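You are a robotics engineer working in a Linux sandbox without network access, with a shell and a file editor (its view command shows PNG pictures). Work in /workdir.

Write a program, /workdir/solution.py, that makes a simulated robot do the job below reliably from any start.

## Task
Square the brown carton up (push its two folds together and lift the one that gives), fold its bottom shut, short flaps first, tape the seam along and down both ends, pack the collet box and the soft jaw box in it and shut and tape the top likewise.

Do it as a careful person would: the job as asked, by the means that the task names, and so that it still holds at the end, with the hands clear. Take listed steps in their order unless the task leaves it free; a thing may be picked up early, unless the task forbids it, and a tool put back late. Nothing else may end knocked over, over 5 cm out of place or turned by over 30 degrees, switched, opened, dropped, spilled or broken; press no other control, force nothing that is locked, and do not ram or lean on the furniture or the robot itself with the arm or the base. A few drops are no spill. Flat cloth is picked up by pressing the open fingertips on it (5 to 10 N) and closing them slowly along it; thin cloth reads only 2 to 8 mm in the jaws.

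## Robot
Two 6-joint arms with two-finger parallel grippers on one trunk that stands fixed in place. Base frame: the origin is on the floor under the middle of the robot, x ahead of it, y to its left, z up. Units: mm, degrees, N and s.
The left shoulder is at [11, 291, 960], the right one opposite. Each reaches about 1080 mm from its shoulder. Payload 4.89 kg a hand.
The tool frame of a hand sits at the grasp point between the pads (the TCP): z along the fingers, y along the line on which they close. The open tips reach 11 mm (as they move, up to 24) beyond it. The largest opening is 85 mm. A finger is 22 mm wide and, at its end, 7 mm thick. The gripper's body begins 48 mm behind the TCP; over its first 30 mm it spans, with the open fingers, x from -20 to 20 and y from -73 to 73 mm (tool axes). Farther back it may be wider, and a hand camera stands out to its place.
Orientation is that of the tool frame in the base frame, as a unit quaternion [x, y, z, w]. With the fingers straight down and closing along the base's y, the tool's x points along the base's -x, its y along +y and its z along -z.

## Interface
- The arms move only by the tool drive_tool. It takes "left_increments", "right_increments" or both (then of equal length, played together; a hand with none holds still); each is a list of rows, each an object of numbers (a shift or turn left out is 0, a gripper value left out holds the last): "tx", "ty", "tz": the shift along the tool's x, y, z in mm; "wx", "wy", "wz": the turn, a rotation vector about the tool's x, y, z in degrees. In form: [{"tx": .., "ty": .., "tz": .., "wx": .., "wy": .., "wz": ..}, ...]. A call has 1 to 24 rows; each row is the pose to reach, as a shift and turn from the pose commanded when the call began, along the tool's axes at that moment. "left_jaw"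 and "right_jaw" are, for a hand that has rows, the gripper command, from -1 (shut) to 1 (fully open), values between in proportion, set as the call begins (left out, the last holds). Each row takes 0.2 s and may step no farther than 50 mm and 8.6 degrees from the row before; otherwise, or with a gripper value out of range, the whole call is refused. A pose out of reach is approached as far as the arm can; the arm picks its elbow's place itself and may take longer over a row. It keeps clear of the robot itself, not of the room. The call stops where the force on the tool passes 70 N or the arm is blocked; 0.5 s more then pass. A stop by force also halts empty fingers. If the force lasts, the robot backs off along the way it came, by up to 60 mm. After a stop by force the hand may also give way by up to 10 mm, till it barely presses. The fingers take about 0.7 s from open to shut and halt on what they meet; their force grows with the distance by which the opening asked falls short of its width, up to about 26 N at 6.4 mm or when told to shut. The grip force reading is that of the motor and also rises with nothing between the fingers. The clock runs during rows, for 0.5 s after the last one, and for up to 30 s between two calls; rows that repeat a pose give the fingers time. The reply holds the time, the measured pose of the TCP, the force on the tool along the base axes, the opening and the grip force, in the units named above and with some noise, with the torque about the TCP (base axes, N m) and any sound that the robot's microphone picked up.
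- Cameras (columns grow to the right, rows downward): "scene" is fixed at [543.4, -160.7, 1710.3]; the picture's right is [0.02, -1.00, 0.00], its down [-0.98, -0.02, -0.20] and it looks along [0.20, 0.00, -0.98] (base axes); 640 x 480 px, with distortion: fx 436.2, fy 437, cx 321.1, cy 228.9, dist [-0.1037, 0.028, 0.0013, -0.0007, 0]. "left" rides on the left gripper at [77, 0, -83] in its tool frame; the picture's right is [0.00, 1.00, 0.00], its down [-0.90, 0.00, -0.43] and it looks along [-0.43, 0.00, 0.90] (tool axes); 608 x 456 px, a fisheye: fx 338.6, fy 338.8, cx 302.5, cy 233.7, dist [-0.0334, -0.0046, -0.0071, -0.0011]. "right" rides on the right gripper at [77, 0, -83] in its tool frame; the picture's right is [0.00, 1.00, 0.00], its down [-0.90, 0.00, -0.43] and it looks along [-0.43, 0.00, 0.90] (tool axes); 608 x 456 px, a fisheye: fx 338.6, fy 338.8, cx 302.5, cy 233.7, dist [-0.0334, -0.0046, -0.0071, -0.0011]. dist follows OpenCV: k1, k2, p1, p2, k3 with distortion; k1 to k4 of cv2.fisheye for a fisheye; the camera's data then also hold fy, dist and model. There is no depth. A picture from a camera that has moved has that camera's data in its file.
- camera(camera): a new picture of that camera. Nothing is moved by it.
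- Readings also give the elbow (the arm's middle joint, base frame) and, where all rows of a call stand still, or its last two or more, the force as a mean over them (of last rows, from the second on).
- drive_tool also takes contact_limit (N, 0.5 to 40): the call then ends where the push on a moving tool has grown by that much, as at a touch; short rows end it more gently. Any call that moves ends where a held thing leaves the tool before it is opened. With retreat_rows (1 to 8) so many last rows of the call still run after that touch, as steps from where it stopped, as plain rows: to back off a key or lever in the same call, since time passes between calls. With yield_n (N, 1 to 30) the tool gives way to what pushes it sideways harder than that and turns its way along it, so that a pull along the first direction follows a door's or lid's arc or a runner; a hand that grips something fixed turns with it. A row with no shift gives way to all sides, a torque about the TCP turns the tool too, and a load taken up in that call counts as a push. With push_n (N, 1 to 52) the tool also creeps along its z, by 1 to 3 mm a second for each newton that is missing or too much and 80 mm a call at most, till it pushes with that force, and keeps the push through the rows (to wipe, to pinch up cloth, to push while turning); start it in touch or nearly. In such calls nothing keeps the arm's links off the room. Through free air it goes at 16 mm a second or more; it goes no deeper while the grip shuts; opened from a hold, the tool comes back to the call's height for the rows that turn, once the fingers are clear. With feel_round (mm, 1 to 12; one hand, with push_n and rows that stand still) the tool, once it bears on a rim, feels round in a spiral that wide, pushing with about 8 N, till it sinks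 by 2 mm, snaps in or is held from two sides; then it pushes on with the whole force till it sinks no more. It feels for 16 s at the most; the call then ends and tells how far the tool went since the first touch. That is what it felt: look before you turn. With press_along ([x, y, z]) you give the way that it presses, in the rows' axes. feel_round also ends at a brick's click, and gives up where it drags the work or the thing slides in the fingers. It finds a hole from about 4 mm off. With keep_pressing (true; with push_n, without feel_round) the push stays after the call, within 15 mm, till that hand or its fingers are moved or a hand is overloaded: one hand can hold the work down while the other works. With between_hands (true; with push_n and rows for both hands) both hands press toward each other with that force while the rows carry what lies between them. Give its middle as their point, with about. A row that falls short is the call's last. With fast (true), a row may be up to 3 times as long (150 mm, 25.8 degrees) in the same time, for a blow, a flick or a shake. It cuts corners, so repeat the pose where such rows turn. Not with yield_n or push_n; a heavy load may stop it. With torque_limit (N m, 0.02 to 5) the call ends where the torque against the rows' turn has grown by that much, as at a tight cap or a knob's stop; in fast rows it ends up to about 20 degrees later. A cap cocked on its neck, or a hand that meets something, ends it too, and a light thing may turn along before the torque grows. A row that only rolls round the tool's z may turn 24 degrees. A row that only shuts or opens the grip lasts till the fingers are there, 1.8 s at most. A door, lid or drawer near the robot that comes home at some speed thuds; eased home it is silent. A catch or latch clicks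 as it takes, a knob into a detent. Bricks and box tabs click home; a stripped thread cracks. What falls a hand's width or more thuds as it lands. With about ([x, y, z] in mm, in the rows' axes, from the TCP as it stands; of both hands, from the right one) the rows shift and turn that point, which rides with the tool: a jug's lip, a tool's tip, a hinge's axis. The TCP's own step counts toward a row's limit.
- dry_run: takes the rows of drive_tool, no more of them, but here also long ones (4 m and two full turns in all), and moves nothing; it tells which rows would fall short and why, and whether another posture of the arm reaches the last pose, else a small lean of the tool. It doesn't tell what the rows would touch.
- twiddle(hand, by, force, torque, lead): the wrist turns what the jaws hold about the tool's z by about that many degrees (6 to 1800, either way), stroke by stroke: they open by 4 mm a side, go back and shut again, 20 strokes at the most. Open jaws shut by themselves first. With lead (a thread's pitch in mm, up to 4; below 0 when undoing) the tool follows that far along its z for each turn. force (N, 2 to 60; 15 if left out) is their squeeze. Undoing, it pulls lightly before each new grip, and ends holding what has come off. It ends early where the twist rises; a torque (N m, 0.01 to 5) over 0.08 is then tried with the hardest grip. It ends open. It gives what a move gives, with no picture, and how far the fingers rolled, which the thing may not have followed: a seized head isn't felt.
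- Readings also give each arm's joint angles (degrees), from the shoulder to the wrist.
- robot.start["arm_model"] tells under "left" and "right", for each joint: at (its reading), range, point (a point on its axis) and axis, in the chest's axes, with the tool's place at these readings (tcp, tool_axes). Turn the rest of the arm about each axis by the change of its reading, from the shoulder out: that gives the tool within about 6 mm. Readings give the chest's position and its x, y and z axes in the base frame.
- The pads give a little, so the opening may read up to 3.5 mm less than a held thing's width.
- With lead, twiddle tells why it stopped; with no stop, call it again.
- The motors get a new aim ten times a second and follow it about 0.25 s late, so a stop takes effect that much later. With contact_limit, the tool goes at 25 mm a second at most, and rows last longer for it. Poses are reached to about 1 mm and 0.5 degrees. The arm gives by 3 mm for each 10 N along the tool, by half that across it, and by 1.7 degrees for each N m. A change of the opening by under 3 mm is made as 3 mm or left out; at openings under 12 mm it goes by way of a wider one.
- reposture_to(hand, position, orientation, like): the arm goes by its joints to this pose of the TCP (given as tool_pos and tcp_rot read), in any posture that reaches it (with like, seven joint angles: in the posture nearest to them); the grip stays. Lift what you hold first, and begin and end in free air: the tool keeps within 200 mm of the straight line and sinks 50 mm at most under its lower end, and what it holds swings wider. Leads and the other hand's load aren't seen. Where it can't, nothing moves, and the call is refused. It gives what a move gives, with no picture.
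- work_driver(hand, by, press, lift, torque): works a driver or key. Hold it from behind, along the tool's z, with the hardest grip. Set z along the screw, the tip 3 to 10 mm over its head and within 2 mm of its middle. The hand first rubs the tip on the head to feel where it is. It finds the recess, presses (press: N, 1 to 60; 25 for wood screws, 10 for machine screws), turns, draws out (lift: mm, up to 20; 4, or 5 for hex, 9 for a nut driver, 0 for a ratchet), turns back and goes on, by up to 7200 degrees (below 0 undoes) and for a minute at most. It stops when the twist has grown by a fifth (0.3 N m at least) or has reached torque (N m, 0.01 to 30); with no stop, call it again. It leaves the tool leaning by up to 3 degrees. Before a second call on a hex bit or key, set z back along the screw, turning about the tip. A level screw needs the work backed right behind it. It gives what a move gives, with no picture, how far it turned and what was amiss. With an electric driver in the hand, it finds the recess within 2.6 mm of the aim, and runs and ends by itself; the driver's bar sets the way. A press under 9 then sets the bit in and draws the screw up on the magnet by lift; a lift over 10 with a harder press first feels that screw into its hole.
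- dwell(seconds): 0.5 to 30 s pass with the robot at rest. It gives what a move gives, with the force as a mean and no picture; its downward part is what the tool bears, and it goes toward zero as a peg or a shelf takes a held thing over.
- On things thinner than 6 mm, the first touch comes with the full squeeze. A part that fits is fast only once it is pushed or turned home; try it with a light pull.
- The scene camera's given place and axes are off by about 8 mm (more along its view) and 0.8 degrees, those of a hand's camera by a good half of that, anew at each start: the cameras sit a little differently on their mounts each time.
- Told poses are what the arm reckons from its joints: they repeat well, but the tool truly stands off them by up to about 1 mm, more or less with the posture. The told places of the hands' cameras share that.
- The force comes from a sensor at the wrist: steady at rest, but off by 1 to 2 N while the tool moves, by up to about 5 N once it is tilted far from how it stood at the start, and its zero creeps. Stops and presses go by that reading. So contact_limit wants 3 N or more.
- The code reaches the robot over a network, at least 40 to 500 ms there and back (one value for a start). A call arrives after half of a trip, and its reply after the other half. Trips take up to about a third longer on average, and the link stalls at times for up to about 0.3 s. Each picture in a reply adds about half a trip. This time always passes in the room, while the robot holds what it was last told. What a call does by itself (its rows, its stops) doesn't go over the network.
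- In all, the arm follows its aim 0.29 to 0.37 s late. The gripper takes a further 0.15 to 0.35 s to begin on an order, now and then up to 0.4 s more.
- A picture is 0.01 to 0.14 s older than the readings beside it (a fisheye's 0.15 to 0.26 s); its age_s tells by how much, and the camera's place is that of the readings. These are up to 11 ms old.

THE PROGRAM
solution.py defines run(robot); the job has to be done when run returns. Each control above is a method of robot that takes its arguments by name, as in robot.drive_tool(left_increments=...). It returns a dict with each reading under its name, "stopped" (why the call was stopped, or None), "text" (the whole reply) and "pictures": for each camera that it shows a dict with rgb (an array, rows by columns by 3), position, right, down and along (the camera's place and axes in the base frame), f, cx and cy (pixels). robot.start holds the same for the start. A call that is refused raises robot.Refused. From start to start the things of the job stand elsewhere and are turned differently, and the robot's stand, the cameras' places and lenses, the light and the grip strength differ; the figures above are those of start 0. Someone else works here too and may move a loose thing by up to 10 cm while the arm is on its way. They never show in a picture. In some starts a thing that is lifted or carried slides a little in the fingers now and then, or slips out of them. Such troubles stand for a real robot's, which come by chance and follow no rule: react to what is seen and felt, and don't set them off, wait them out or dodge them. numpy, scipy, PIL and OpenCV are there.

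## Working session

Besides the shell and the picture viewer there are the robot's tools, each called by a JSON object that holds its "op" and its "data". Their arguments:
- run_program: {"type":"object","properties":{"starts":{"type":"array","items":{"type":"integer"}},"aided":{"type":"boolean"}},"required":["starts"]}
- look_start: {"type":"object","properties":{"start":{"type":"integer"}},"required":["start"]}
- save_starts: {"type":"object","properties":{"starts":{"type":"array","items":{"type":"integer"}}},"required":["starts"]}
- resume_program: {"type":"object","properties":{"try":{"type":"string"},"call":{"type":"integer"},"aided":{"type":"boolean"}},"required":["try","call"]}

Start 0 reads:
clock: 0.0
left_tool_pos: [553.2, 90.5, 973.6]
left_tcp_rot: [0.0, 1.0, 0.0, 0.0]
left_force: [0.0, 0.0, 0.0]
left_wrist_torque: [0.0, 0.0, 0.0]
left_width: 85.1
left_gripper_force: 0.0
left_joint angles: [20.7, 16.0, 0.0, 96.9, 112.9, 90.0, 20.7]
left_elbow: [167.0, 371.9, 1369.1]
right_tool_pos: [614.2, -402.7, 1001.9]
right_tcp_rot: [0.0, 1.0, 0.0, 0.0]
right_force: [0.0, 0.0, 0.0]
right_wrist_torque: [0.0, 0.0, 0.0]
right_width: 85.1
right_gripper_force: 0.1
right_joint angles: [-12.2, 9.5, 0.0, 100.7, 110.2, 90.0, -12.2]
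right_elbow: [130.1, -427.9, 1378.9]
chest position: [-0.0, 0.1, 960.0]
chest axes: [[1.0, 0.0, 0.0], [0.0, 1.0, 0.0], [0.0, 0.0, 1.0]]
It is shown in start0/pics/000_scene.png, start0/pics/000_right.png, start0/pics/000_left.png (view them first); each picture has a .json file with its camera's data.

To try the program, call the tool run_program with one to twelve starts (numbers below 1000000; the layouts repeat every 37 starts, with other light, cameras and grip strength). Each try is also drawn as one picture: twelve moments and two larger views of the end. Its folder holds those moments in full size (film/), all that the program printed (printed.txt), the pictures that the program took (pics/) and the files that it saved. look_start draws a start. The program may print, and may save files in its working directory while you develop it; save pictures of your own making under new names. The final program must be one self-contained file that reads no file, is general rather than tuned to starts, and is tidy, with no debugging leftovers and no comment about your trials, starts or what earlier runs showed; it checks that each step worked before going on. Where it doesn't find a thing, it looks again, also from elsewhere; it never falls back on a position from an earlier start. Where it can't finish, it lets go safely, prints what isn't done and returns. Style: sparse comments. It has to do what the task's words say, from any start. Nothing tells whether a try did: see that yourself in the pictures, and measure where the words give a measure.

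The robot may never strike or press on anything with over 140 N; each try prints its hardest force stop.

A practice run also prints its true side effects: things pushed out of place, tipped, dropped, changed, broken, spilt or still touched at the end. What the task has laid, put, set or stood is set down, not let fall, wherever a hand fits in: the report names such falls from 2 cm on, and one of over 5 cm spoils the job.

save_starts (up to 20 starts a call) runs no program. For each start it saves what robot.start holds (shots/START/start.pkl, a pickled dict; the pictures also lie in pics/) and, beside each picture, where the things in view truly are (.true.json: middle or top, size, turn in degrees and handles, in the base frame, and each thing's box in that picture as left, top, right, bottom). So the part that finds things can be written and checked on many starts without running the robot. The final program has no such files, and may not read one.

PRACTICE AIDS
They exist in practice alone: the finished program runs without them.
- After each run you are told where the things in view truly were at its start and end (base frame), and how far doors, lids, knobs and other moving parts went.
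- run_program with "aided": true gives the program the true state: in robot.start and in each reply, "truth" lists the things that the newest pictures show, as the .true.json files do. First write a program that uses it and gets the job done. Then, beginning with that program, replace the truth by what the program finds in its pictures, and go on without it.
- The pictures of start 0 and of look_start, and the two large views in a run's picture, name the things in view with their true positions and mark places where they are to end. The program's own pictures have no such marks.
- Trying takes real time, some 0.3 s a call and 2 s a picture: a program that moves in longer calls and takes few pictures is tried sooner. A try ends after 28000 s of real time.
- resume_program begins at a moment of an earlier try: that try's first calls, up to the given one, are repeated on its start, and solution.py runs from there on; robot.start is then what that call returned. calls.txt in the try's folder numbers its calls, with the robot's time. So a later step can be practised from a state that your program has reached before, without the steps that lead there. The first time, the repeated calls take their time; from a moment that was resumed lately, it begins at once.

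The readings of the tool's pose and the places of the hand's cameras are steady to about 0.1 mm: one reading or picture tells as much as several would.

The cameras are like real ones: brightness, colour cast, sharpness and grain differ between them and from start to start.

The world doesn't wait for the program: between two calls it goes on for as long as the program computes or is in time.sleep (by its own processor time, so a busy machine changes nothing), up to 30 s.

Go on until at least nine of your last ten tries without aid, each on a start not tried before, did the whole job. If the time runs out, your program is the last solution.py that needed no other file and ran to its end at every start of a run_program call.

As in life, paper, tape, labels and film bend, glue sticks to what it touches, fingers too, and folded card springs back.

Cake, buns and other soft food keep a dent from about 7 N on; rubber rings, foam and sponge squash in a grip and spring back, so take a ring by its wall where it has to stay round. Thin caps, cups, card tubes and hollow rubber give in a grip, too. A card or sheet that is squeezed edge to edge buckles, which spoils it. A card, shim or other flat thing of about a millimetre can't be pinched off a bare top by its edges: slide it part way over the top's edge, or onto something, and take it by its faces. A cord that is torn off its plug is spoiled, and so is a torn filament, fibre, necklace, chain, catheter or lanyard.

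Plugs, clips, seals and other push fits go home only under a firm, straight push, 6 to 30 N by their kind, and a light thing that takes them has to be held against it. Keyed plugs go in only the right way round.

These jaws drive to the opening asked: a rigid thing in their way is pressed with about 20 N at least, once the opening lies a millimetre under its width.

```bash
cd /workdir; ls -laR . | head -50; cat start0/pics/*.json; nproc; free -g; python3 -V
```

```text
.:
total 16
drwxr-xr-x  4 agent agent 4096 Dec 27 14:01 .
drwxr-xr-x 22 root  root  4096 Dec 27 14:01 ..
drwxr-xr-x  2 agent agent 4096 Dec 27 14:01 pics
drwxr-xr-x  3 agent agent 4096 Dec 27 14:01 start0

./pics:
total 8
drwxr-xr-x 2 agent agent 4096 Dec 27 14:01 .
drwxr-xr-x 4 agent agent 4096 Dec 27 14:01 ..

./start0:
total 12
drwxr-xr-x 3 agent agent 4096 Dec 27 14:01 .
drwxr-xr-x 4 agent agent 4096 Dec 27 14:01 ..
drwxr-xr-x 2 agent agent 4096 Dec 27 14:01 pics

./start0/pics:
total 1136
drwxr-xr-x 2 agent agent   4096 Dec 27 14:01 .
drwxr-xr-x 3 agent agent   4096 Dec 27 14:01 ..
-rw-r--r-- 1 agent agent    273 Jan  1  1970 000_left.json
-rw-r--r-- 1 agent agent 388357 Jan  1  1970 000_left.png
-rw-r--r-- 1 agent agent    273 Jan  1  1970 000_right.json
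-rw-r--r-- 1 agent agent 353014 Jan  1  1970 000_right.png
-rw-r--r-- 1 agent agent    274 Jan  1  1970 000_scene.json
-rw-r--r-- 1 agent agent 394782 Jan  1  1970 000_scene.png
{"position": [476.2, 91.2, 1056.9], "right": [0.0006, 1.0, -0.0001], "down": [0.9035, -0.0005, 0.4286], "along": [0.4286, -0.0003, -0.9035], "f": 338.6, "cx": 302.5, "cy": 233.7, "fy": 338.8, "dist": [-0.0334, -0.0046, -0.0071, -0.0011], "model": "fisheye", "age_s": 0.169}{"position": [536.9, -402.6, 1085.4], "right": [-0.0002, 1.0, -0.0006], "down": [0.903, 0.0004, 0.4295], "along": [0.4295, -0.0005, -0.903], "f": 338.6, "cx": 302.5, "cy": 233.7, "fy": 338.8, "dist": [-0.0334, -0.0046, -0.0071, -0.0011], "model": "fisheye", "age_s": 0.169}{"position": [543.4, -160.7, 1710.3], "right": [0.0175, -0.9998, 0.0], "down": [-0.9798, -0.0171, -0.1993], "along": [0.1992, 0.0035, -0.9799], "f": 436.2, "cx": 321.1, "cy": 228.9, "fy": 437.0, "dist": [-0.1037, 0.028, 0.0013, -0.0007, 0], "model": "radial", "age_s": 0.02}2
               total        used        free      shared  buff/cache   available
Mem:               3           0           3           0           0           3
Swap:              0           0           0
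Python 3.13.15
```

View /workdir/start0/pics/000_scene.png

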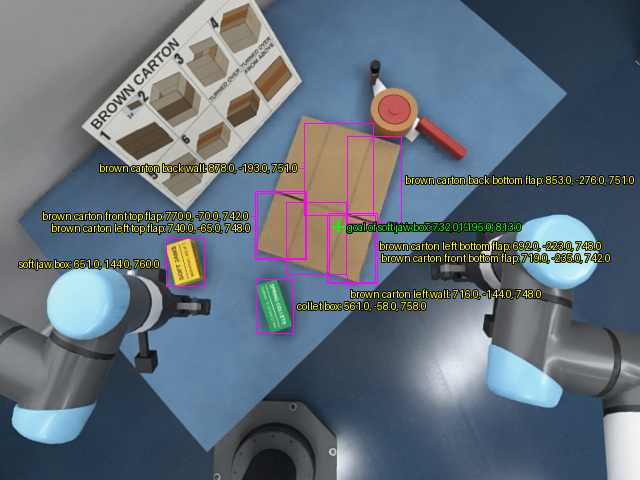

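View /workdir/start0/pics/000_right.png

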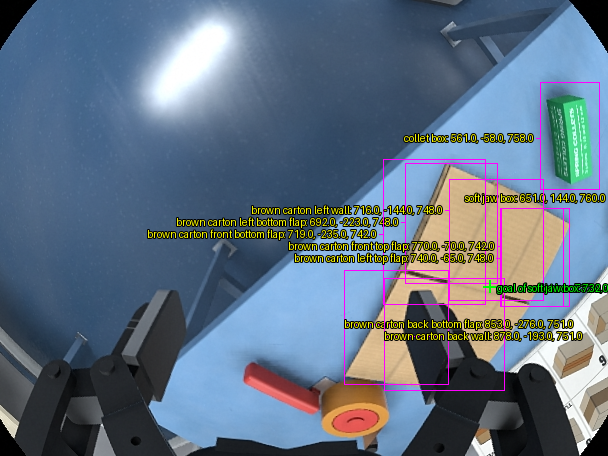

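View /workdir/start0/pics/000_left.png

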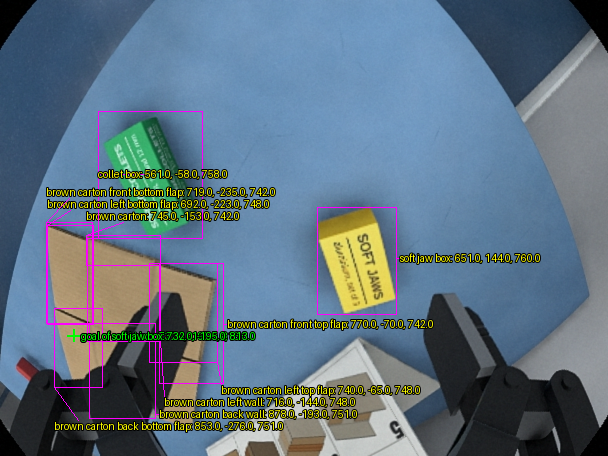

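{"op": "save_starts", "data": {"starts": [0,1,2,3,4,5,6,7,8,9,10,11,12,13,14,15,16,17,18,19]}}

```text
shots/0: start.pkl, pics/000_scene.true.json, pics/000_right.true.json, pics/000_left.true.json
shots/1: start.pkl, pics/000_scene.true.json, pics/000_right.true.json, pics/000_left.true.json
shots/2: start.pkl, pics/000_scene.true.json, pics/000_right.true.json, pics/000_left.true.json
shots/3: start.pkl, pics/000_scene.true.json, pics/000_right.true.json, pics/000_left.true.json
shots/4: start.pkl, pics/000_scene.true.json, pics/000_right.true.json, pics/000_left.true.json
shots/5: start.pkl, pics/000_scene.true.json, pics/000_right.true.json, pics/000_left.true.json
shots/6: start.pkl, pics/000_scene.true.json, pics/000_right.true.json, pics/000_left.true.json
shots/7: start.pkl, pics/000_scene.true.json, pics/000_right.true.json, pics/000_left.true.json
shots/8: start.pkl, pics/000_scene.true.json, pics/000_right.true.json, pics/000_left.true.json
shots/9: start.pkl, pics/000_scene.true.json, pics/000_right.true.json, pics/000_left.true.json
shots/10: start.pkl, pics/000_scene.true.json, pics/000_right.true.json, pics/000_left.true.json
shots/11: start.pkl, pics/000_scene.true.json, pics/000_right.true.json, pics/000_left.true.json
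shots/12: start.pkl, pics/000_scene.true.json, pics/000_right.true.json, pics/000_left.true.json
shots/13: start.pkl, pics/000_scene.true.json, pics/000_right.true.json, pics/000_left.true.json
shots/14: start.pkl, pics/000_scene.true.json, pics/000_right.true.json, pics/000_left.true.json
shots/15: start.pkl, pics/000_scene.true.json, pics/000_right.true.json, pics/000_left.true.json
shots/16: start.pkl, pics/000_scene.true.json, pics/000_right.true.json, pics/000_left.true.json
shots/17: start.pkl, pics/000_scene.true.json, pics/000_right.true.json, pics/000_left.true.json
shots/18: start.pkl, pics/000_scene.true.json, pics/000_right.true.json, pics/000_left.true.json
shots/19: start.pkl, pics/000_scene.true.json, pics/000_right.true.json, pics/000_left.true.json
```

{"op": "look_start", "data": {"start": 1}}

```text
clock: 0.0
left_tool_pos: [540.0, 150.2, 995.9]
left_tcp_rot: [0.0, 1.0, 0.0, 0.0]
left_force: [0.0, 0.0, 0.0]
left_wrist_torque: [0.0, 0.0, 0.0]
left_width: 85.3
left_gripper_force: 0.0
left_joint angles: [15.3, 9.3, 0.0, 101.9, 111.1, 90.0, 15.3]
left_elbow: [123.9, 394.9, 1379.0]
right_tool_pos: [657.1, -433.5, 1053.8]
right_tcp_rot: [0.0, 1.0, 0.0, 0.001]
right_force: [0.0, 0.0, 0.0]
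right_wrist_torque: [0.0, 0.0, 0.0]
right_width: 85.3
right_gripper_force: 0.1
right_joint angles: [-14.3, 13.3, 0.0, 88.2, 101.6, 90.0, -14.3]
right_elbow: [155.9, -437.0, 1374.0]
chest position: [0.0, -0.2, 960.2]
chest axes: [[1.0, 0.0, 0.0], [0.0, 1.0, 0.0], [0.0, 0.0, 1.0]]
pictures: runs/002_start1/pics/000_scene.png, runs/002_start1/pics/000_right.png, runs/002_start1/pics/000_left.png
```

```bash
cd /workdir; ls -R shots/0 runs; python3 -c "
import json,pickle
for c in ['scene','left','right']:
    print(c); 
    d=json.load(open(f'shots/0/pics/000_{c}.true.json'))
    if isinstance(d,list):
        for x in d: print(x)
    else:
        for k,v in d.items():
            print(k)
            if isinstance(v,list):
                for x in v: print('  ',x)
            else: print(v)
s=pickle.load(open('shots/0/start.pkl','rb'))
for k,v in s.items():
    if k!='pictures': print(k,':',v)
print({k:(v if k!='rgb' else v.shape) for k,v in s['pictures']['scene'].items()})
"; pip list 2>/dev/null
```

```text
runs:
002_start1

runs/002_start1:
pics

runs/002_start1/pics:
000_left.json
000_left.png
000_right.json
000_right.png
000_scene.json
000_scene.png

shots/0:
pics
start.pkl

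shots/0/pics:
000_left.json
000_left.png
000_left.true.json
000_right.json
000_right.png
000_right.true.json
000_scene.json
000_scene.png
000_scene.true.json
scene
time_s
0.0
things
   {'name': 'brown carton', 'centre': [745.0, -153.0, 742.0], 'size': [200.0, 101.0, 4.0], 'yaw': -17.0, 'tilt': 0, 'foot_top_z': [740.0, 743.0]}
   {'name': 'collet box', 'centre': [561.0, -58.0, 758.0], 'size': [105.0, 48.0, 36.0], 'yaw': -160.0, 'tilt': 0, 'foot_top_z': [740.0, 776.0], 'box': [256, 279, 293, 333]}
   {'name': 'brown carton inside', 'top': [732.0, -195.0, 813.0], 'size': [188.0, 128.0], 'yaw': -17.0}
   {'name': 'soft jaw box', 'centre': [651.0, 144.0, 760.0], 'size': [90.0, 55.0, 40.0], 'yaw': 19.0, 'tilt': 0, 'foot_top_z': [740.0, 780.0], 'box': [166, 238, 204, 286]}
   {'name': 'brown carton left bottom flap', 'centre': [692.0, -223.0, 748.0], 'handles': [[705.0, -255.0, 749.0]], 'moves': 'turns', 'axis': [0.96, -0.29, 0.03], 'pivot': [702.0, -188.0, 748.0], 'now': 0.0, 'shut_open': [90.0, 0.0], 'box': [327, 215, 375, 282]}
   {'name': 'brown carton front bottom flap', 'centre': [719.0, -235.0, 742.0], 'handles': [[680.0, -252.0, 742.0]], 'moves': 'turns', 'axis': [-0.96, 0.29, 0.0], 'pivot': [730.0, -201.0, 742.0], 'now': 0.0, 'shut_open': [90.0, 0.0], 'box': [329, 213, 377, 283]}
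   {'name': 'brown carton left top flap', 'centre': [740.0, -65.0, 748.0], 'handles': [[748.0, -39.0, 748.0]], 'moves': 'turns', 'axis': [-0.96, 0.29, -0.03], 'pivot': [729.0, -99.0, 748.0], 'now': 0.0, 'shut_open': [90.0, 0.0], 'box': [257, 193, 306, 259]}
   {'name': 'brown carton front top flap', 'centre': [770.0, -70.0, 742.0], 'handles': [[778.0, -44.0, 742.0]], 'moves': 'turns', 'axis': [0.96, -0.29, 0.0], 'pivot': [759.0, -104.0, 742.0], 'now': 0.0, 'shut_open': [90.0, 0.0], 'box': [255, 191, 305, 258]}
   {'name': 'brown carton left wall', 'centre': [716.0, -144.0, 748.0], 'moves': 'turns', 'axis': [-0.29, -0.96, 0.0], 'pivot': [783.0, -164.0, 749.0], 'now': 2.0, 'shut_open': [90.0, 0.0], 'box': [286, 202, 346, 274]}
   {'name': 'brown carton back bottom flap', 'centre': [853.0, -276.0, 751.0], 'handles': [[876.0, -312.0, 751.0]], 'moves': 'turns', 'axis': [0.96, -0.29, 0.0], 'pivot': [864.0, -242.0, 751.0], 'now': 0.0, 'shut_open': [90.0, 0.0], 'box': [347, 136, 401, 223]}
   {'name': 'brown carton back wall', 'centre': [878.0, -193.0, 751.0], 'moves': 'turns', 'axis': [-0.29, -0.96, 0.0], 'pivot': [974.0, -223.0, 749.0], 'now': 178.0, 'shut_open': [90.0, 0.0], 'box': [304, 123, 373, 215]}
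left
time_s
0.0
things
   {'name': 'brown carton', 'centre': [745.0, -153.0, 742.0], 'size': [200.0, 101.0, 4.0], 'yaw': -17.0, 'tilt': 0, 'foot_top_z': [740.0, 743.0], 'box': [86, 235, 160, 265]}
   {'name': 'collet box', 'centre': [561.0, -58.0, 758.0], 'size': [105.0, 48.0, 36.0], 'yaw': -160.0, 'tilt': 0, 'foot_top_z': [740.0, 776.0], 'box': [98, 111, 202, 238]}
   {'name': 'brown carton inside', 'top': [732.0, -195.0, 813.0], 'size': [188.0, 128.0], 'yaw': -17.0}
   {'name': 'soft jaw box', 'centre': [651.0, 144.0, 760.0], 'size': [90.0, 55.0, 40.0], 'yaw': 19.0, 'tilt': 0, 'foot_top_z': [740.0, 780.0], 'box': [317, 207, 396, 314]}
   {'name': 'brown carton left bottom flap', 'centre': [692.0, -223.0, 748.0], 'handles': [[705.0, -255.0, 749.0]], 'moves': 'turns', 'axis': [0.96, -0.29, 0.03], 'pivot': [702.0, -188.0, 748.0], 'now': 0.0, 'shut_open': [90.0, 0.0], 'box': [47, 225, 93, 324]}
   {'name': 'brown carton front bottom flap', 'centre': [719.0, -235.0, 742.0], 'handles': [[680.0, -252.0, 742.0]], 'moves': 'turns', 'axis': [-0.96, 0.29, 0.0], 'pivot': [730.0, -201.0, 742.0], 'now': 0.0, 'shut_open': [90.0, 0.0], 'box': [46, 222, 92, 323]}
   {'name': 'brown carton left top flap', 'centre': [740.0, -65.0, 748.0], 'handles': [[748.0, -39.0, 748.0]], 'moves': 'turns', 'axis': [-0.96, 0.29, -0.03], 'pivot': [729.0, -99.0, 748.0], 'now': 0.0, 'shut_open': [90.0, 0.0], 'box': [149, 263, 217, 362]}
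   {'name': 'brown carton front top flap', 'centre': [770.0, -70.0, 742.0], 'handles': [[778.0, -44.0, 742.0]], 'moves': 'turns', 'axis': [0.96, -0.29, 0.0], 'pivot': [759.0, -104.0, 742.0], 'now': 0.0, 'shut_open': [90.0, 0.0], 'box': [159, 263, 223, 383]}
   {'name': 'brown carton left wall', 'centre': [716.0, -144.0, 748.0], 'moves': 'turns', 'axis': [-0.29, -0.96, 0.0], 'pivot': [783.0, -164.0, 749.0], 'now': 2.0, 'shut_open': [90.0, 0.0], 'box': [87, 238, 160, 341]}
   {'name': 'brown carton back bottom flap', 'centre': [853.0, -276.0, 751.0], 'handles': [[876.0, -312.0, 751.0]], 'moves': 'turns', 'axis': [0.96, -0.29, 0.0], 'pivot': [864.0, -242.0, 751.0], 'now': 0.0, 'shut_open': [90.0, 0.0], 'box': [54, 308, 102, 387]}
   {'name': 'brown carton back wall', 'centre': [878.0, -193.0, 751.0], 'moves': 'turns', 'axis': [-0.29, -0.96, 0.0], 'pivot': [974.0, -223.0, 749.0], 'now': 178.0, 'shut_open': [90.0, 0.0], 'box': [89, 323, 155, 418]}
right
time_s
0.0
things
   {'name': 'brown carton', 'centre': [745.0, -153.0, 742.0], 'size': [200.0, 101.0, 4.0], 'yaw': -17.0, 'tilt': 0, 'foot_top_z': [740.0, 743.0]}
   {'name': 'collet box', 'centre': [561.0, -58.0, 758.0], 'size': [105.0, 48.0, 36.0], 'yaw': -160.0, 'tilt': 0, 'foot_top_z': [740.0, 776.0], 'box': [540, 82, 599, 189]}
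   {'name': 'brown carton inside', 'top': [732.0, -195.0, 813.0], 'size': [188.0, 128.0], 'yaw': -17.0}
   {'name': 'soft jaw box', 'centre': [651.0, 144.0, 760.0], 'size': [90.0, 55.0, 40.0], 'yaw': 19.0, 'tilt': 0, 'foot_top_z': [740.0, 780.0], 'box': [608, 172, 645, 243]}
   {'name': 'brown carton left bottom flap', 'centre': [692.0, -223.0, 748.0], 'handles': [[705.0, -255.0, 749.0]], 'moves': 'turns', 'axis': [0.96, -0.29, 0.03], 'pivot': [702.0, -188.0, 748.0], 'now': 0.0, 'shut_open': [90.0, 0.0], 'box': [405, 163, 497, 283]}
   {'name': 'brown carton front bottom flap', 'centre': [719.0, -235.0, 742.0], 'handles': [[680.0, -252.0, 742.0]], 'moves': 'turns', 'axis': [-0.96, 0.29, 0.0], 'pivot': [730.0, -201.0, 742.0], 'now': 0.0, 'shut_open': [90.0, 0.0], 'box': [383, 159, 485, 304]}
   {'name': 'brown carton left top flap', 'centre': [740.0, -65.0, 748.0], 'handles': [[748.0, -39.0, 748.0]], 'moves': 'turns', 'axis': [-0.96, 0.29, -0.03], 'pivot': [729.0, -99.0, 748.0], 'now': 0.0, 'shut_open': [90.0, 0.0], 'box': [500, 208, 569, 306]}
   {'name': 'brown carton front top flap', 'centre': [770.0, -70.0, 742.0], 'handles': [[778.0, -44.0, 742.0]], 'moves': 'turns', 'axis': [0.96, -0.29, 0.0], 'pivot': [759.0, -104.0, 742.0], 'now': 0.0, 'shut_open': [90.0, 0.0], 'box': [501, 208, 563, 306]}
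   {'name': 'brown carton left wall', 'centre': [716.0, -144.0, 748.0], 'moves': 'turns', 'axis': [-0.29, -0.96, 0.0], 'pivot': [783.0, -164.0, 749.0], 'now': 2.0, 'shut_open': [90.0, 0.0], 'box': [449, 179, 543, 300]}
   {'name': 'brown carton back bottom flap', 'centre': [853.0, -276.0, 751.0], 'handles': [[876.0, -312.0, 751.0]], 'moves': 'turns', 'axis': [0.96, -0.29, 0.0], 'pivot': [864.0, -242.0, 751.0], 'now': 0.0, 'shut_open': [90.0, 0.0], 'box': [344, 270, 448, 384]}
   {'name': 'brown carton back wall', 'centre': [878.0, -193.0, 751.0], 'moves': 'turns', 'axis': [-0.29, -0.96, 0.0], 'pivot': [974.0, -223.0, 749.0], 'now': 178.0, 'shut_open': [90.0, 0.0], 'box': [384, 278, 504, 390]}
stopped : None
text : clock: 0.0
left_tool_pos: [553.2, 90.5, 973.6]
left_tcp_rot: [0.0, 1.0, 0.0, 0.0]
left_force: [0.0, 0.0, 0.0]
left_wrist_torque: [0.0, 0.0, 0.0]
left_width: 85.1
left_gripper_force: 0.0
left_joint angles: [20.7, 16.0, 0.0, 96.9, 112.9, 90.0, 20.7]
left_elbow: [167.0, 371.9, 1369.1]
right_tool_pos: [614.2, -402.7, 1001.9]
right_tcp_rot: [0.0, 1.0, 0.0, 0.0]
right_force: [0.0, 0.0, 0.0]
right_wrist_torque: [0.0, 0.0, 0.0]
right_width: 85.1
right_gripper_force: 0.1
right_joint angles: [-12.2, 9.5, 0.0, 100.7, 110.2, 90.0, -12.2]
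right_elbow: [130.1, -427.9, 1378.9]
chest position: [-0.0, 0.1, 960.0]
chest axes: [[1.0, 0.0, 0.0], [0.0, 1.0, 0.0], [0.0, 0.0, 1.0]]
clock : 0.0
left_tool_pos : [553.2, 90.5, 973.6]
left_tcp_rot : [0.0, 1.0, 0.0, 0.0]
left_force : [0.0, 0.0, 0.0]
left_wrist_torque : [0.0, 0.0, 0.0]
left_width : 85.1
left_gripper_force : 0.0
left_joint angles : [20.7, 16.0, 0.0, 96.9, 112.9, 90.0, 20.7]
left_elbow : [167.0, 371.9, 1369.1]
right_tool_pos : [614.2, -402.7, 1001.9]
right_tcp_rot : [0.0, 1.0, 0.0, 0.0]
right_force : [0.0, 0.0, 0.0]
right_wrist_torque : [0.0, 0.0, 0.0]
right_width : 85.1
right_gripper_force : 0.1
right_joint angles : [-12.2, 9.5, 0.0, 100.7, 110.2, 90.0, -12.2]
right_elbow : [130.1, -427.9, 1378.9]
chest position : [-0.0, 0.1, 960.0]
chest axes : [[1.0, 0.0, 0.0], [0.0, 1.0, 0.0], [0.0, 0.0, 1.0]]
arm_model : {'left': {'at': [20.71, 15.98, 0.0, 96.94, 112.89, 90.0, 20.71], 'range': [[-170.0, 170.0], [-95.0, 112.0], [0.0, 0.0], [2.0, 164.0], [-66.0, 273.0], [-170.0, 170.0], [-175.0, 175.0]], 'point': [[60.0, 420.0, 0.0], [11.2, 290.9, 0.0], [11.2, 290.9, 0.0], [167.0, 372.1, 408.6], [504.7, 244.4, 255.9], [459.8, 125.6, 255.9], [553.2, 90.2, 155.8]], 'axis': [[0.0, 0.0, -1.0], [0.3537, 0.9354, 0.0], [0.0, 0.0, 0.0], [0.3537, 0.9354, 0.0], [-0.3537, -0.9354, 0.0], [0.9354, -0.3537, -0.0006], [0.0006, -0.0002, 1.0]], 'slides': [False, False, False, False, False, False, False], 'tcp': [553.2, 90.3, 13.8], 'tool_axes': [[-1.0, 0.0, 0.0006], [0.0, 1.0, 0.0002], [-0.0006, 0.0002, -1.0]]}, 'right': {'at': [-12.2, 9.49, 0.0, 100.71, 110.23, 89.99, -12.23], 'range': [[-170.0, 170.0], [-95.0, 112.0], [0.0, 0.0], [2.0, 164.0], [-66.0, 273.0], [-170.0, 170.0], [-175.0, 175.0]], 'point': [[60.0, -420.0, 0.0], [89.2, -285.1, 0.0], [89.2, -285.1, 0.0], [129.9, -428.0, 419.2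], [489.5, -505.7, 283.8], [516.4, -381.6, 283.8], [614.2, -402.7, 183.9]], 'axis': [[0.0, 0.0, 1.0], [0.2113, 0.9774, 0.0], [0.0, 0.0, 0.0], [0.2113, 0.9774, 0.0], [-0.2113, -0.9774, 0.0], [-0.9774, 0.2113, -0.0005], [0.0005, 0.0, -1.0]], 'slides': [False, False, False, False, False, False, False], 'tcp': [614.2, -402.7, 41.8], 'tool_axes': [[-1.0, -0.0005, -0.0005], [-0.0005, 1.0, 0.0], [0.0005, 0.0, -1.0]]}}
{'position': array([ 543.4, -160.7, 1710.3]), 'right': array([ 0.0175, -0.9998,  0.    ]), 'down': array([-0.9798, -0.0171, -0.1993]), 'along': array([ 0.1992,  0.0035, -0.9799]), 'f': 436.2, 'cx': 321.1, 'cy': 228.9, 'fy': 437.0, 'dist': array([-0.1037,  0.028 ,  0.0013, -0.0007,  0.    ]), 'model': 'radial', 'age_s': 0.02, 'rgb': (480, 640, 3)}
```

View /workdir/runs/002_start1/pics/000_scene.png

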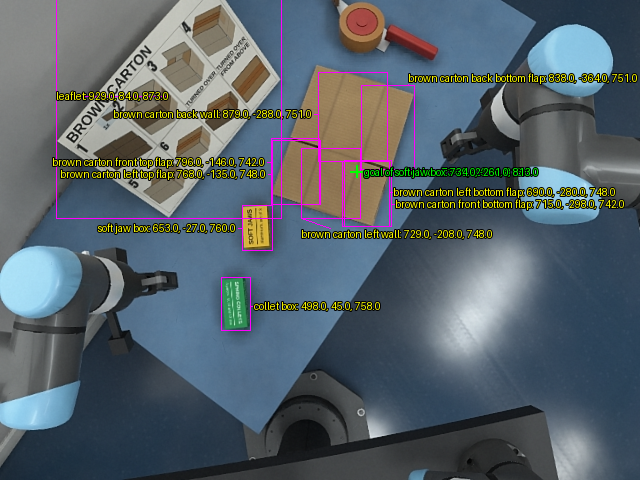

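{"op": "save_starts", "data": {"starts": [20,21,22,23,24,25,26,27,28,29,30,31,32,33,34,35,36]}}

```text
shots/20: start.pkl, pics/000_scene.true.json, pics/000_right.true.json, pics/000_left.true.json
shots/21: start.pkl, pics/000_scene.true.json, pics/000_right.true.json, pics/000_left.true.json
shots/22: start.pkl, pics/000_scene.true.json, pics/000_right.true.json, pics/000_left.true.json
shots/23: start.pkl, pics/000_scene.true.json, pics/000_right.true.json, pics/000_left.true.json
shots/24: start.pkl, pics/000_scene.true.json, pics/000_right.true.json, pics/000_left.true.json
shots/25: start.pkl, pics/000_scene.true.json, pics/000_right.true.json, pics/000_left.true.json
shots/26: start.pkl, pics/000_scene.true.json, pics/000_right.true.json, pics/000_left.true.json
shots/27: start.pkl, pics/000_scene.true.json, pics/000_right.true.json, pics/000_left.true.json
shots/28: start.pkl, pics/000_scene.true.json, pics/000_right.true.json, pics/000_left.true.json
shots/29: start.pkl, pics/000_scene.true.json, pics/000_right.true.json, pics/000_left.true.json
shots/30: start.pkl, pics/000_scene.true.json, pics/000_right.true.json, pics/000_left.true.json
shots/31: start.pkl, pics/000_scene.true.json, pics/000_right.true.json, pics/000_left.true.json
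shots/32: start.pkl, pics/000_scene.true.json, pics/000_right.true.json, pics/000_left.true.json
shots/33: start.pkl, pics/000_scene.true.json, pics/000_right.true.json, pics/000_left.true.json
shots/34: start.pkl, pics/000_scene.true.json, pics/000_right.true.json, pics/000_left.true.json
shots/35: start.pkl, pics/000_scene.true.json, pics/000_right.true.json, pics/000_left.true.json
shots/36: start.pkl, pics/000_scene.true.json, pics/000_right.true.json, pics/000_left.true.json
```

```bash
cd /workdir; mkdir -p tmp; cat > tmp/mont.py <<'E'
import pickle,numpy as np,cv2,json
ims=[]
for s in range(37):
    d=pickle.load(open(f'shots/{s}/start.pkl','rb'))
    im=d['pictures']['scene']['rgb'][:,:,::-1].copy()
    cv2.putText(im,str(s),(10,40),0,1.4,(0,0,255),3)
    ims.append(cv2.resize(im,(400,300),interpolation=cv2.INTER_AREA))
while len(ims)<40: ims.append(ims[0]*0)
for k in range(2):
    cv2.imwrite(f'tmp/m{k}.png',np.vstack([np.hstack(ims[k*20+r*5:k*20+r*5+5]) for r in range(4)]))
for s in range(37):
    T={}
    for c in ['scene','left','right']:
        for t in json.load(open(f'shots/{s}/pics/000_{c}.true.json'))['things']: T[t['name']]=t
    out=[]
    for n in T:
        if 'flap' in n or 'wall' in n: continue
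        t=T[n]; out.append(f"{n}:{t.get('centre',t.get('top'))}{t.get('size')} y{t.get('yaw')}".replace('.0','').replace(' ',''))
    print(s,' '.join(out))
E
python3 tmp/mont.py; python3 -c "import numpy,scipy,cv2;print(numpy.__version__,scipy.__version__,cv2.__version__)"; python3 -c "import mujoco"; python3 -c "import matplotlib"
```

```text
0 browncarton:[745,-153,742][200,101,4]y-17 colletbox:[561,-58,758][105,48,36]y-160 browncartoninside:[732,-195,813][188,128]y-17 softjawbox:[651,144,760][90,55,40]y19
1 browncarton:[756,-222,742][200,101,4]y-28 colletbox:[498,45,758][105,48,36]y177 browncartoninside:[734,-261,813][188,128]y-28 softjawbox:[653,-27,760][90,55,40]y-6 leaflet:[929,84,873][420,193,265]y-47
2 browncarton:[716,44,742][200,101,4]y-37 colletbox:[540,147,758][105,48,36]y147 browncartoninside:[689,9,813][188,128]y-37 softjawbox:[704,347,760][90,55,40]y162
3 browncarton:[755,-187,742][200,101,4]y-61 colletbox:[561,-94,758][105,48,36]y84 browncartoninside:[716,-208,813][188,128]y-61 softjawbox:[649,-5,760][90,55,40]y-134
4 browncarton:[682,-95,742][200,101,4]y-45 colletbox:[539,-20,758][105,48,36]y-142 browncartoninside:[651,-127,813][188,128]y-45 softjawbox:[639,161,760][90,55,40]y-160 redtapegun:[969,-341,769][307,125,58]y55 leaflet:[968,91,873][420,193,265]y-45
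5 browncarton:[702,-193,742][200,101,4]y-31 colletbox:[549,81,758][105,48,36]y-102 browncartoninside:[678,-231,813][188,128]y-31 softjawbox:[719,53,760][90,55,40]y-139 leaflet:[994,138,873][420,193,265]y-47
6 browncarton:[794,-87,742][200,101,4]y-50 colletbox:[530,-38,758][105,48,36]y-154 browncartoninside:[760,-116,813][188,128]y-50 softjawbox:[647,30,760][90,55,40]y-108
7 browncarton:[735,-122,742][200,101,4]y-43 colletbox:[587,-14,758][105,48,36]y111 browncartoninside:[705,-155,813][188,128]y-43 softjawbox:[544,136,760][90,55,40]y4 redtapegun:[1004,-376,769][307,125,58]y55
8 browncarton:[655,-152,742][200,101,4]y-39 colletbox:[530,-50,758][105,48,36]y-134 browncartoninside:[627,-187,813][188,128]y-39 softjawbox:[641,155,760][90,55,40]y78 leaflet:[939,143,873][420,193,265]y-53
9 browncarton:[781,47,742][200,101,4]y-44 colletbox:[510,76,758][105,48,36]y-80 browncartoninside:[750,15,813][188,128]y-44 softjawbox:[617,243,760][90,55,40]y166
10 colletbox:[532,65,758][105,48,36]y51 browncartoninside:[786,-176,813][188,128]y-65 softjawbox:[736,77,760][90,55,40]y-156
11 browncarton:[753,-25,742][200,101,4]y-45 colletbox:[544,38,758][105,48,36]y-22 browncartoninside:[722,-56,813][188,128]y-45 softjawbox:[642,238,760][90,55,40]y148
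12 browncarton:[788,-60,742][200,101,4]y-45 colletbox:[650,105,758][105,48,36]y-54 browncartoninside:[757,-92,813][188,128]y-45 softjawbox:[706,231,760][90,55,40]y-72
13 browncarton:[691,-124,742][200,101,4]y39 colletbox:[744,165,758][105,48,36]y-31 browncartoninside:[719,-159,813][188,128]y39 softjawbox:[643,61,760][90,55,40]y19
14 browncarton:[660,-93,742][200,101,4]y-53 colletbox:[747,137,758][105,48,36]y-161 browncartoninside:[624,-119,813][188,128]y-53 softjawbox:[617,224,760][90,55,40]y106
15 browncarton:[727,47,742][200,101,4]y-62 colletbox:[502,76,758][105,48,36]y-19 browncartoninside:[688,26,813][188,128]y-62 softjawbox:[647,238,760][90,55,40]y76
16 browncarton:[797,-132,742][200,101,4]y-50 colletbox:[610,23,758][105,48,36]y-132 browncartoninside:[763,-161,813][188,128]y-50 softjawbox:[808,167,760][90,55,40]y-14
17 browncarton:[718,11,742][200,101,4]y-45 colletbox:[460,163,758][105,48,36]y17 browncartoninside:[686,-21,813][188,128]y-45 softjawbox:[651,279,760][90,55,40]y53
18 browncarton:[782,-153,742][200,101,4]y-67 colletbox:[547,-38,758][105,48,36]y-147 browncartoninside:[740,-170,813][188,128]y-67 softjawbox:[540,91,760][90,55,40]y36 leaflet:[969,7,873][420,193,265]y-51
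19 browncarton:[699,-109,742][200,101,4]y-67 colletbox:[488,60,758][105,48,36]y-138 browncartoninside:[658,-127,813][188,128]y-67 softjawbox:[664,155,760][90,55,40]y-66 redtapegun:[953,-328,769][307,125,58]y67 leaflet:[1017,9,873][420,193,265]y-44
20 browncarton:[718,-131,742][200,101,4]y-45 colletbox:[503,51,758][105,48,36]y139 browncartoninside:[686,-162,813][188,128]y-45 softjawbox:[669,106,760][90,55,40]y47 redtapegun:[1004,-376,769][307,125,58]y55 leaflet:[1003,56,873][420,193,265]y-45
21 browncarton:[736,-145,742][200,101,4]y-18 colletbox:[632,62,758][105,48,36]y97 browncartoninside:[723,-188,813][188,128]y-18 softjawbox:[789,63,760][90,55,40]y143 leaflet:[1026,110,873][420,193,265]y-34
22 browncarton:[814,-1,742][200,101,4]y-67 colletbox:[589,45,758][105,48,36]y159 browncartoninside:[773,-19,813][188,128]y-67 softjawbox:[714,211,760][90,55,40]y108
23 browncarton:[691,-64,742][200,101,4]y-49 colletbox:[563,67,758][105,48,36]y111 browncartoninside:[658,-93,813][188,128]y-49 softjawbox:[600,187,760][90,55,40]y109 leaflet:[898,135,873][420,193,265]y-42
24 browncarton:[824,-95,742][200,101,4]y-45 colletbox:[670,4,758][105,48,36]y146 browncartoninside:[792,-127,813][188,128]y-45 softjawbox:[788,119,760][90,55,40]y46
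25 browncarton:[753,-166,742][200,101,4]y-45 colletbox:[573,-124,758][105,48,36]y37 browncartoninside:[722,-198,813][188,128]y-45 softjawbox:[515,46,760][90,55,40]y132
26 browncarton:[718,-202,742][200,101,4]y-45 colletbox:[470,-45,758][105,48,36]y3 browncartoninside:[686,-233,813][188,128]y-45 softjawbox:[636,85,760][90,55,40]y75 leaflet:[1003,-15,873][420,193,265]y-45
27 browncarton:[801,-7,742][200,101,4]y-47 colletbox:[603,212,758][105,48,36]y-97 browncartoninside:[769,-38,813][188,128]y-47 softjawbox:[746,283,760][90,55,40]y82
28 browncarton:[703,-188,742][200,101,4]y-40 colletbox:[546,-26,758][105,48,36]y159 browncartoninside:[675,-222,813][188,128]y-40 softjawbox:[533,109,760][90,55,40]y46
29 browncarton:[709,-82,742][200,101,4]y-26 colletbox:[575,49,758][105,48,36]y111 browncartoninside:[689,-122,813][188,128]y-26 softjawbox:[568,212,760][90,55,40]y-10 leaflet:[1081,126,873][420,193,265]y-48
30 browncarton:[668,-169,742][200,101,4]y-33 colletbox:[520,4,758][105,48,36]y-23 browncartoninside:[644,-207,813][188,128]y-33 softjawbox:[650,87,760][90,55,40]y-120
31 browncarton:[765,-285,742][200,101,4]y-26 colletbox:[636,-112,758][105,48,36]y119 browncartoninside:[745,-325,813][188,128]y-26 softjawbox:[667,36,760][90,55,40]y138
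32 browncarton:[755,-193,742][200,101,4]y-33 colletbox:[674,10,758][105,48,36]y-143 browncartoninside:[731,-231,813][188,128]y-33 softjawbox:[730,138,760][90,55,40]y114 leaflet:[1002,121,873][420,193,265]y-52
33 browncarton:[793,-106,742][200,101,4]y-73 colletbox:[553,-34,758][105,48,36]y121 browncartoninside:[751,-119,813][188,128]y-73 softjawbox:[672,106,760][90,55,40]y-85
34 browncarton:[835,-121,742][200,101,4]y-57 colletbox:[620,-30,758][105,48,36]y3 browncartoninside:[797,-145,813][188,128]y-57 softjawbox:[716,56,760][90,55,40]y103 leaflet:[1009,114,873][420,193,265]y-57
35 browncarton:[753,-95,742][200,101,4]y-45 colletbox:[518,109,758][105,48,36]y-49 browncartoninside:[722,-127,813][188,128]y-45 softjawbox:[581,-29,760][90,55,40]y-29
36 browncarton:[755,-54,742][200,101,4]y-24 colletbox:[604,108,758][105,48,36]y41 browncartoninside:[737,-94,813][188,128]y-24 softjawbox:[715,205,760][90,55,40]y-174
2.3.5 1.16.1 4.12.0Traceback (most recent call last):
  File "<string>", line 1, in <module>
    import matplotlib
ModuleNotFoundError: No module named 'matplotlib'
```

View /workdir/tmp/m0.png

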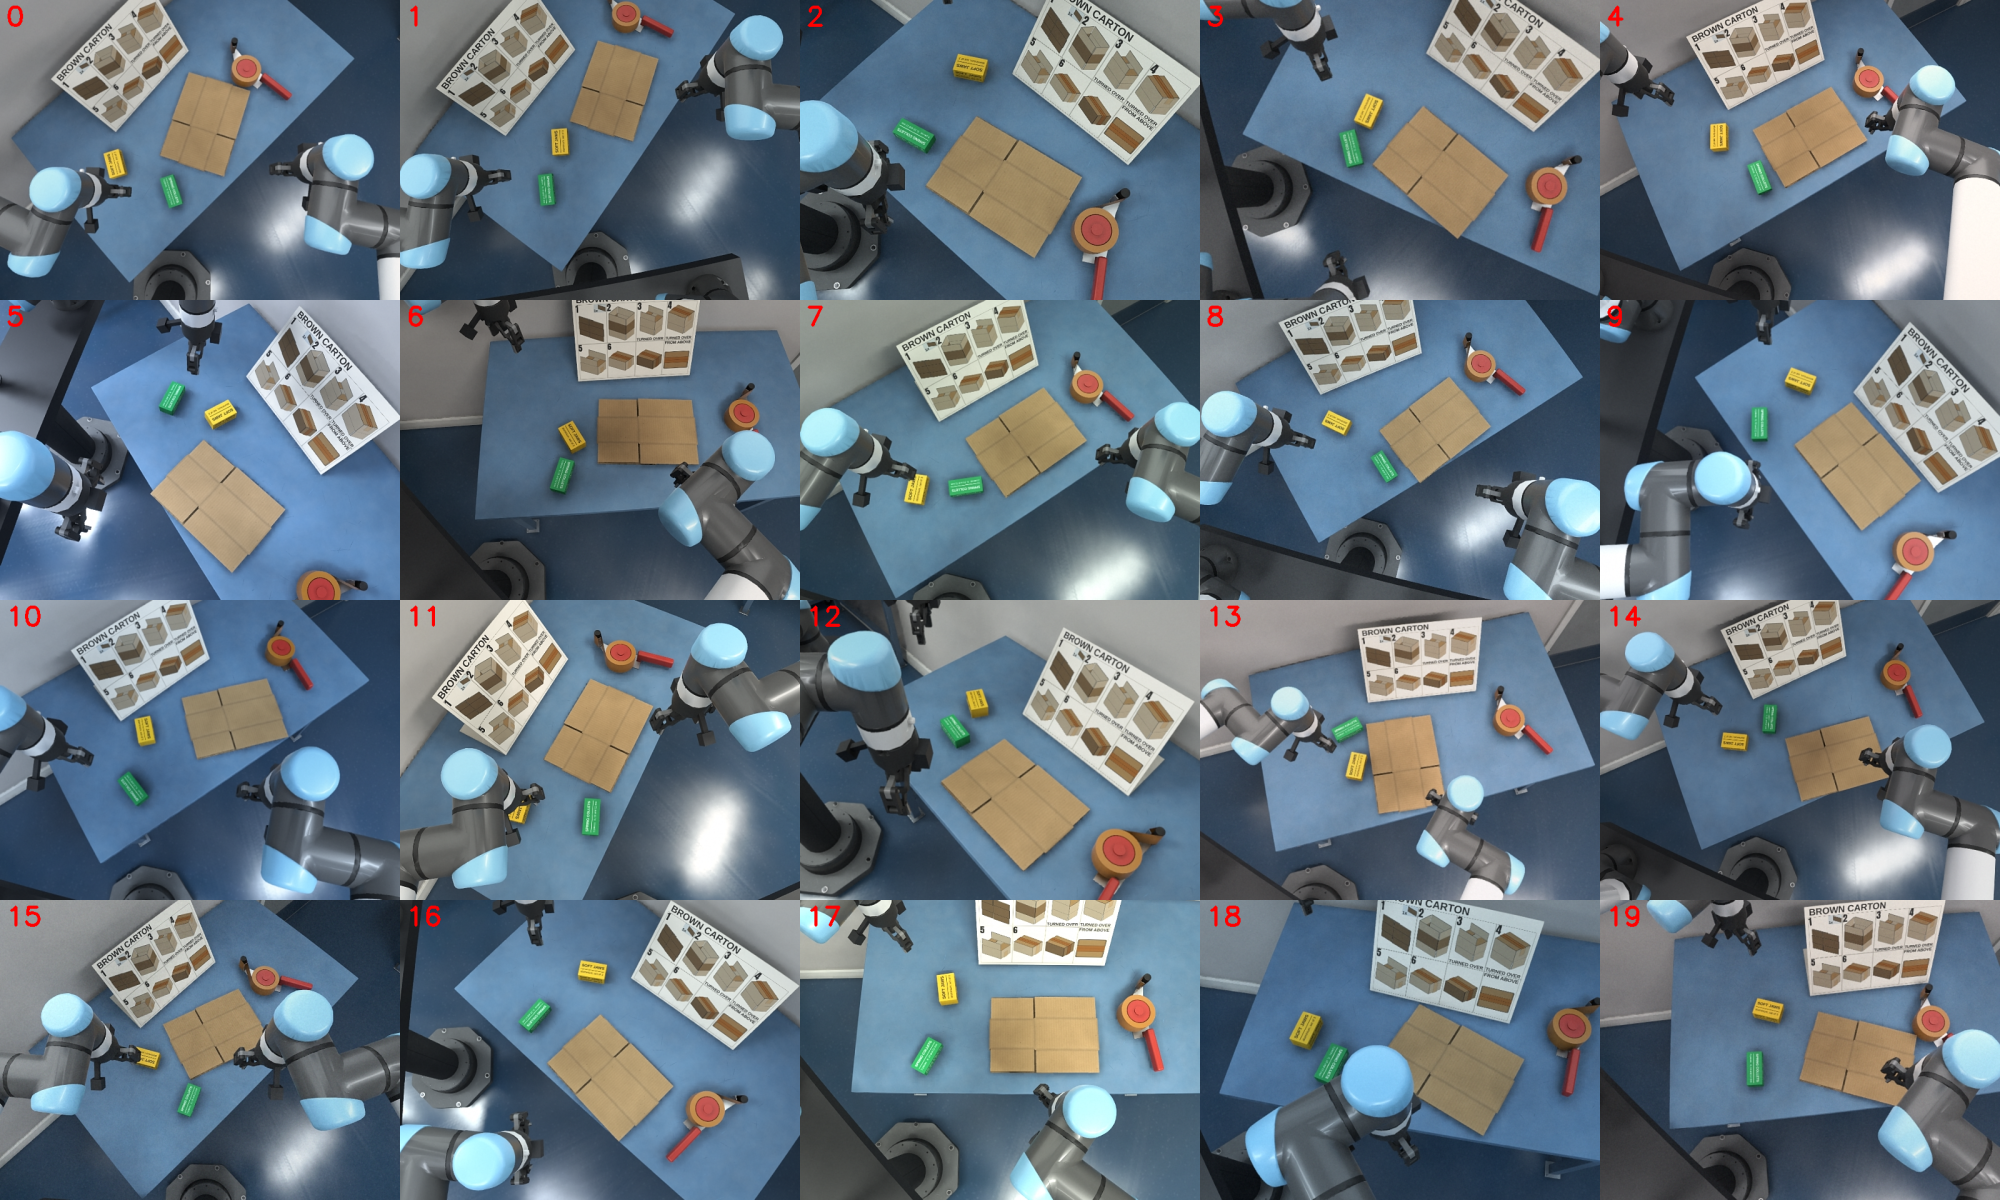

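View /workdir/tmp/m1.png

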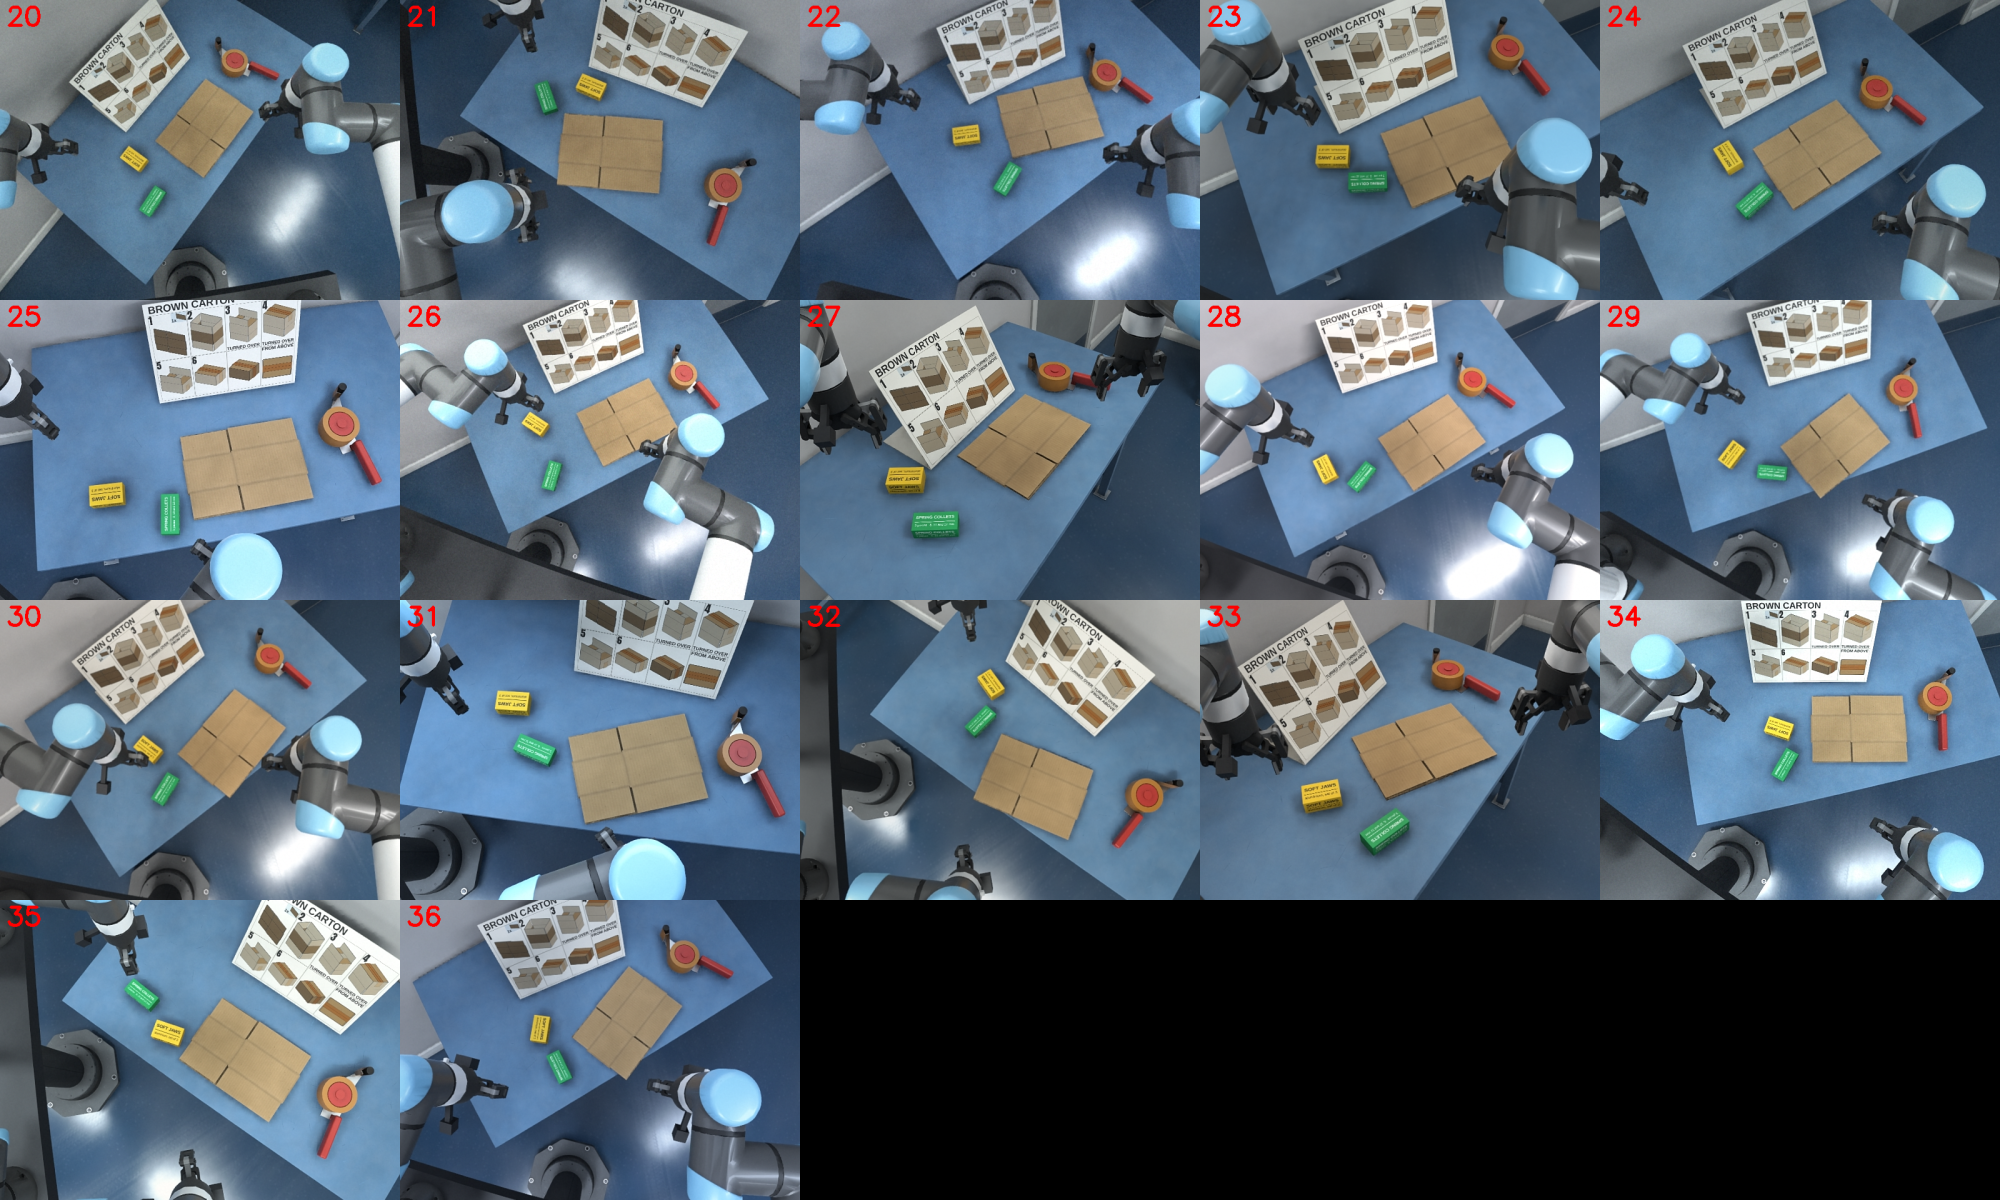

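```bash
python3 -c "import mujoco; print(mujoco.__version__)"; python3 -c "import numba" ; which gcc g++ cc
```

```text
3.10.0Traceback (most recent call last):
  File "<string>", line 1, in <module>
    import numba
ModuleNotFoundError: No module named 'numba'
which: no gcc in (/usr/local/sbin:/usr/local/bin:/usr/sbin:/usr/bin:/sbin:/bin)
which: no g++ in (/usr/local/sbin:/usr/local/bin:/usr/sbin:/usr/bin:/sbin:/bin)
which: no cc in (/usr/local/sbin:/usr/local/bin:/usr/sbin:/usr/bin:/sbin:/bin)
```

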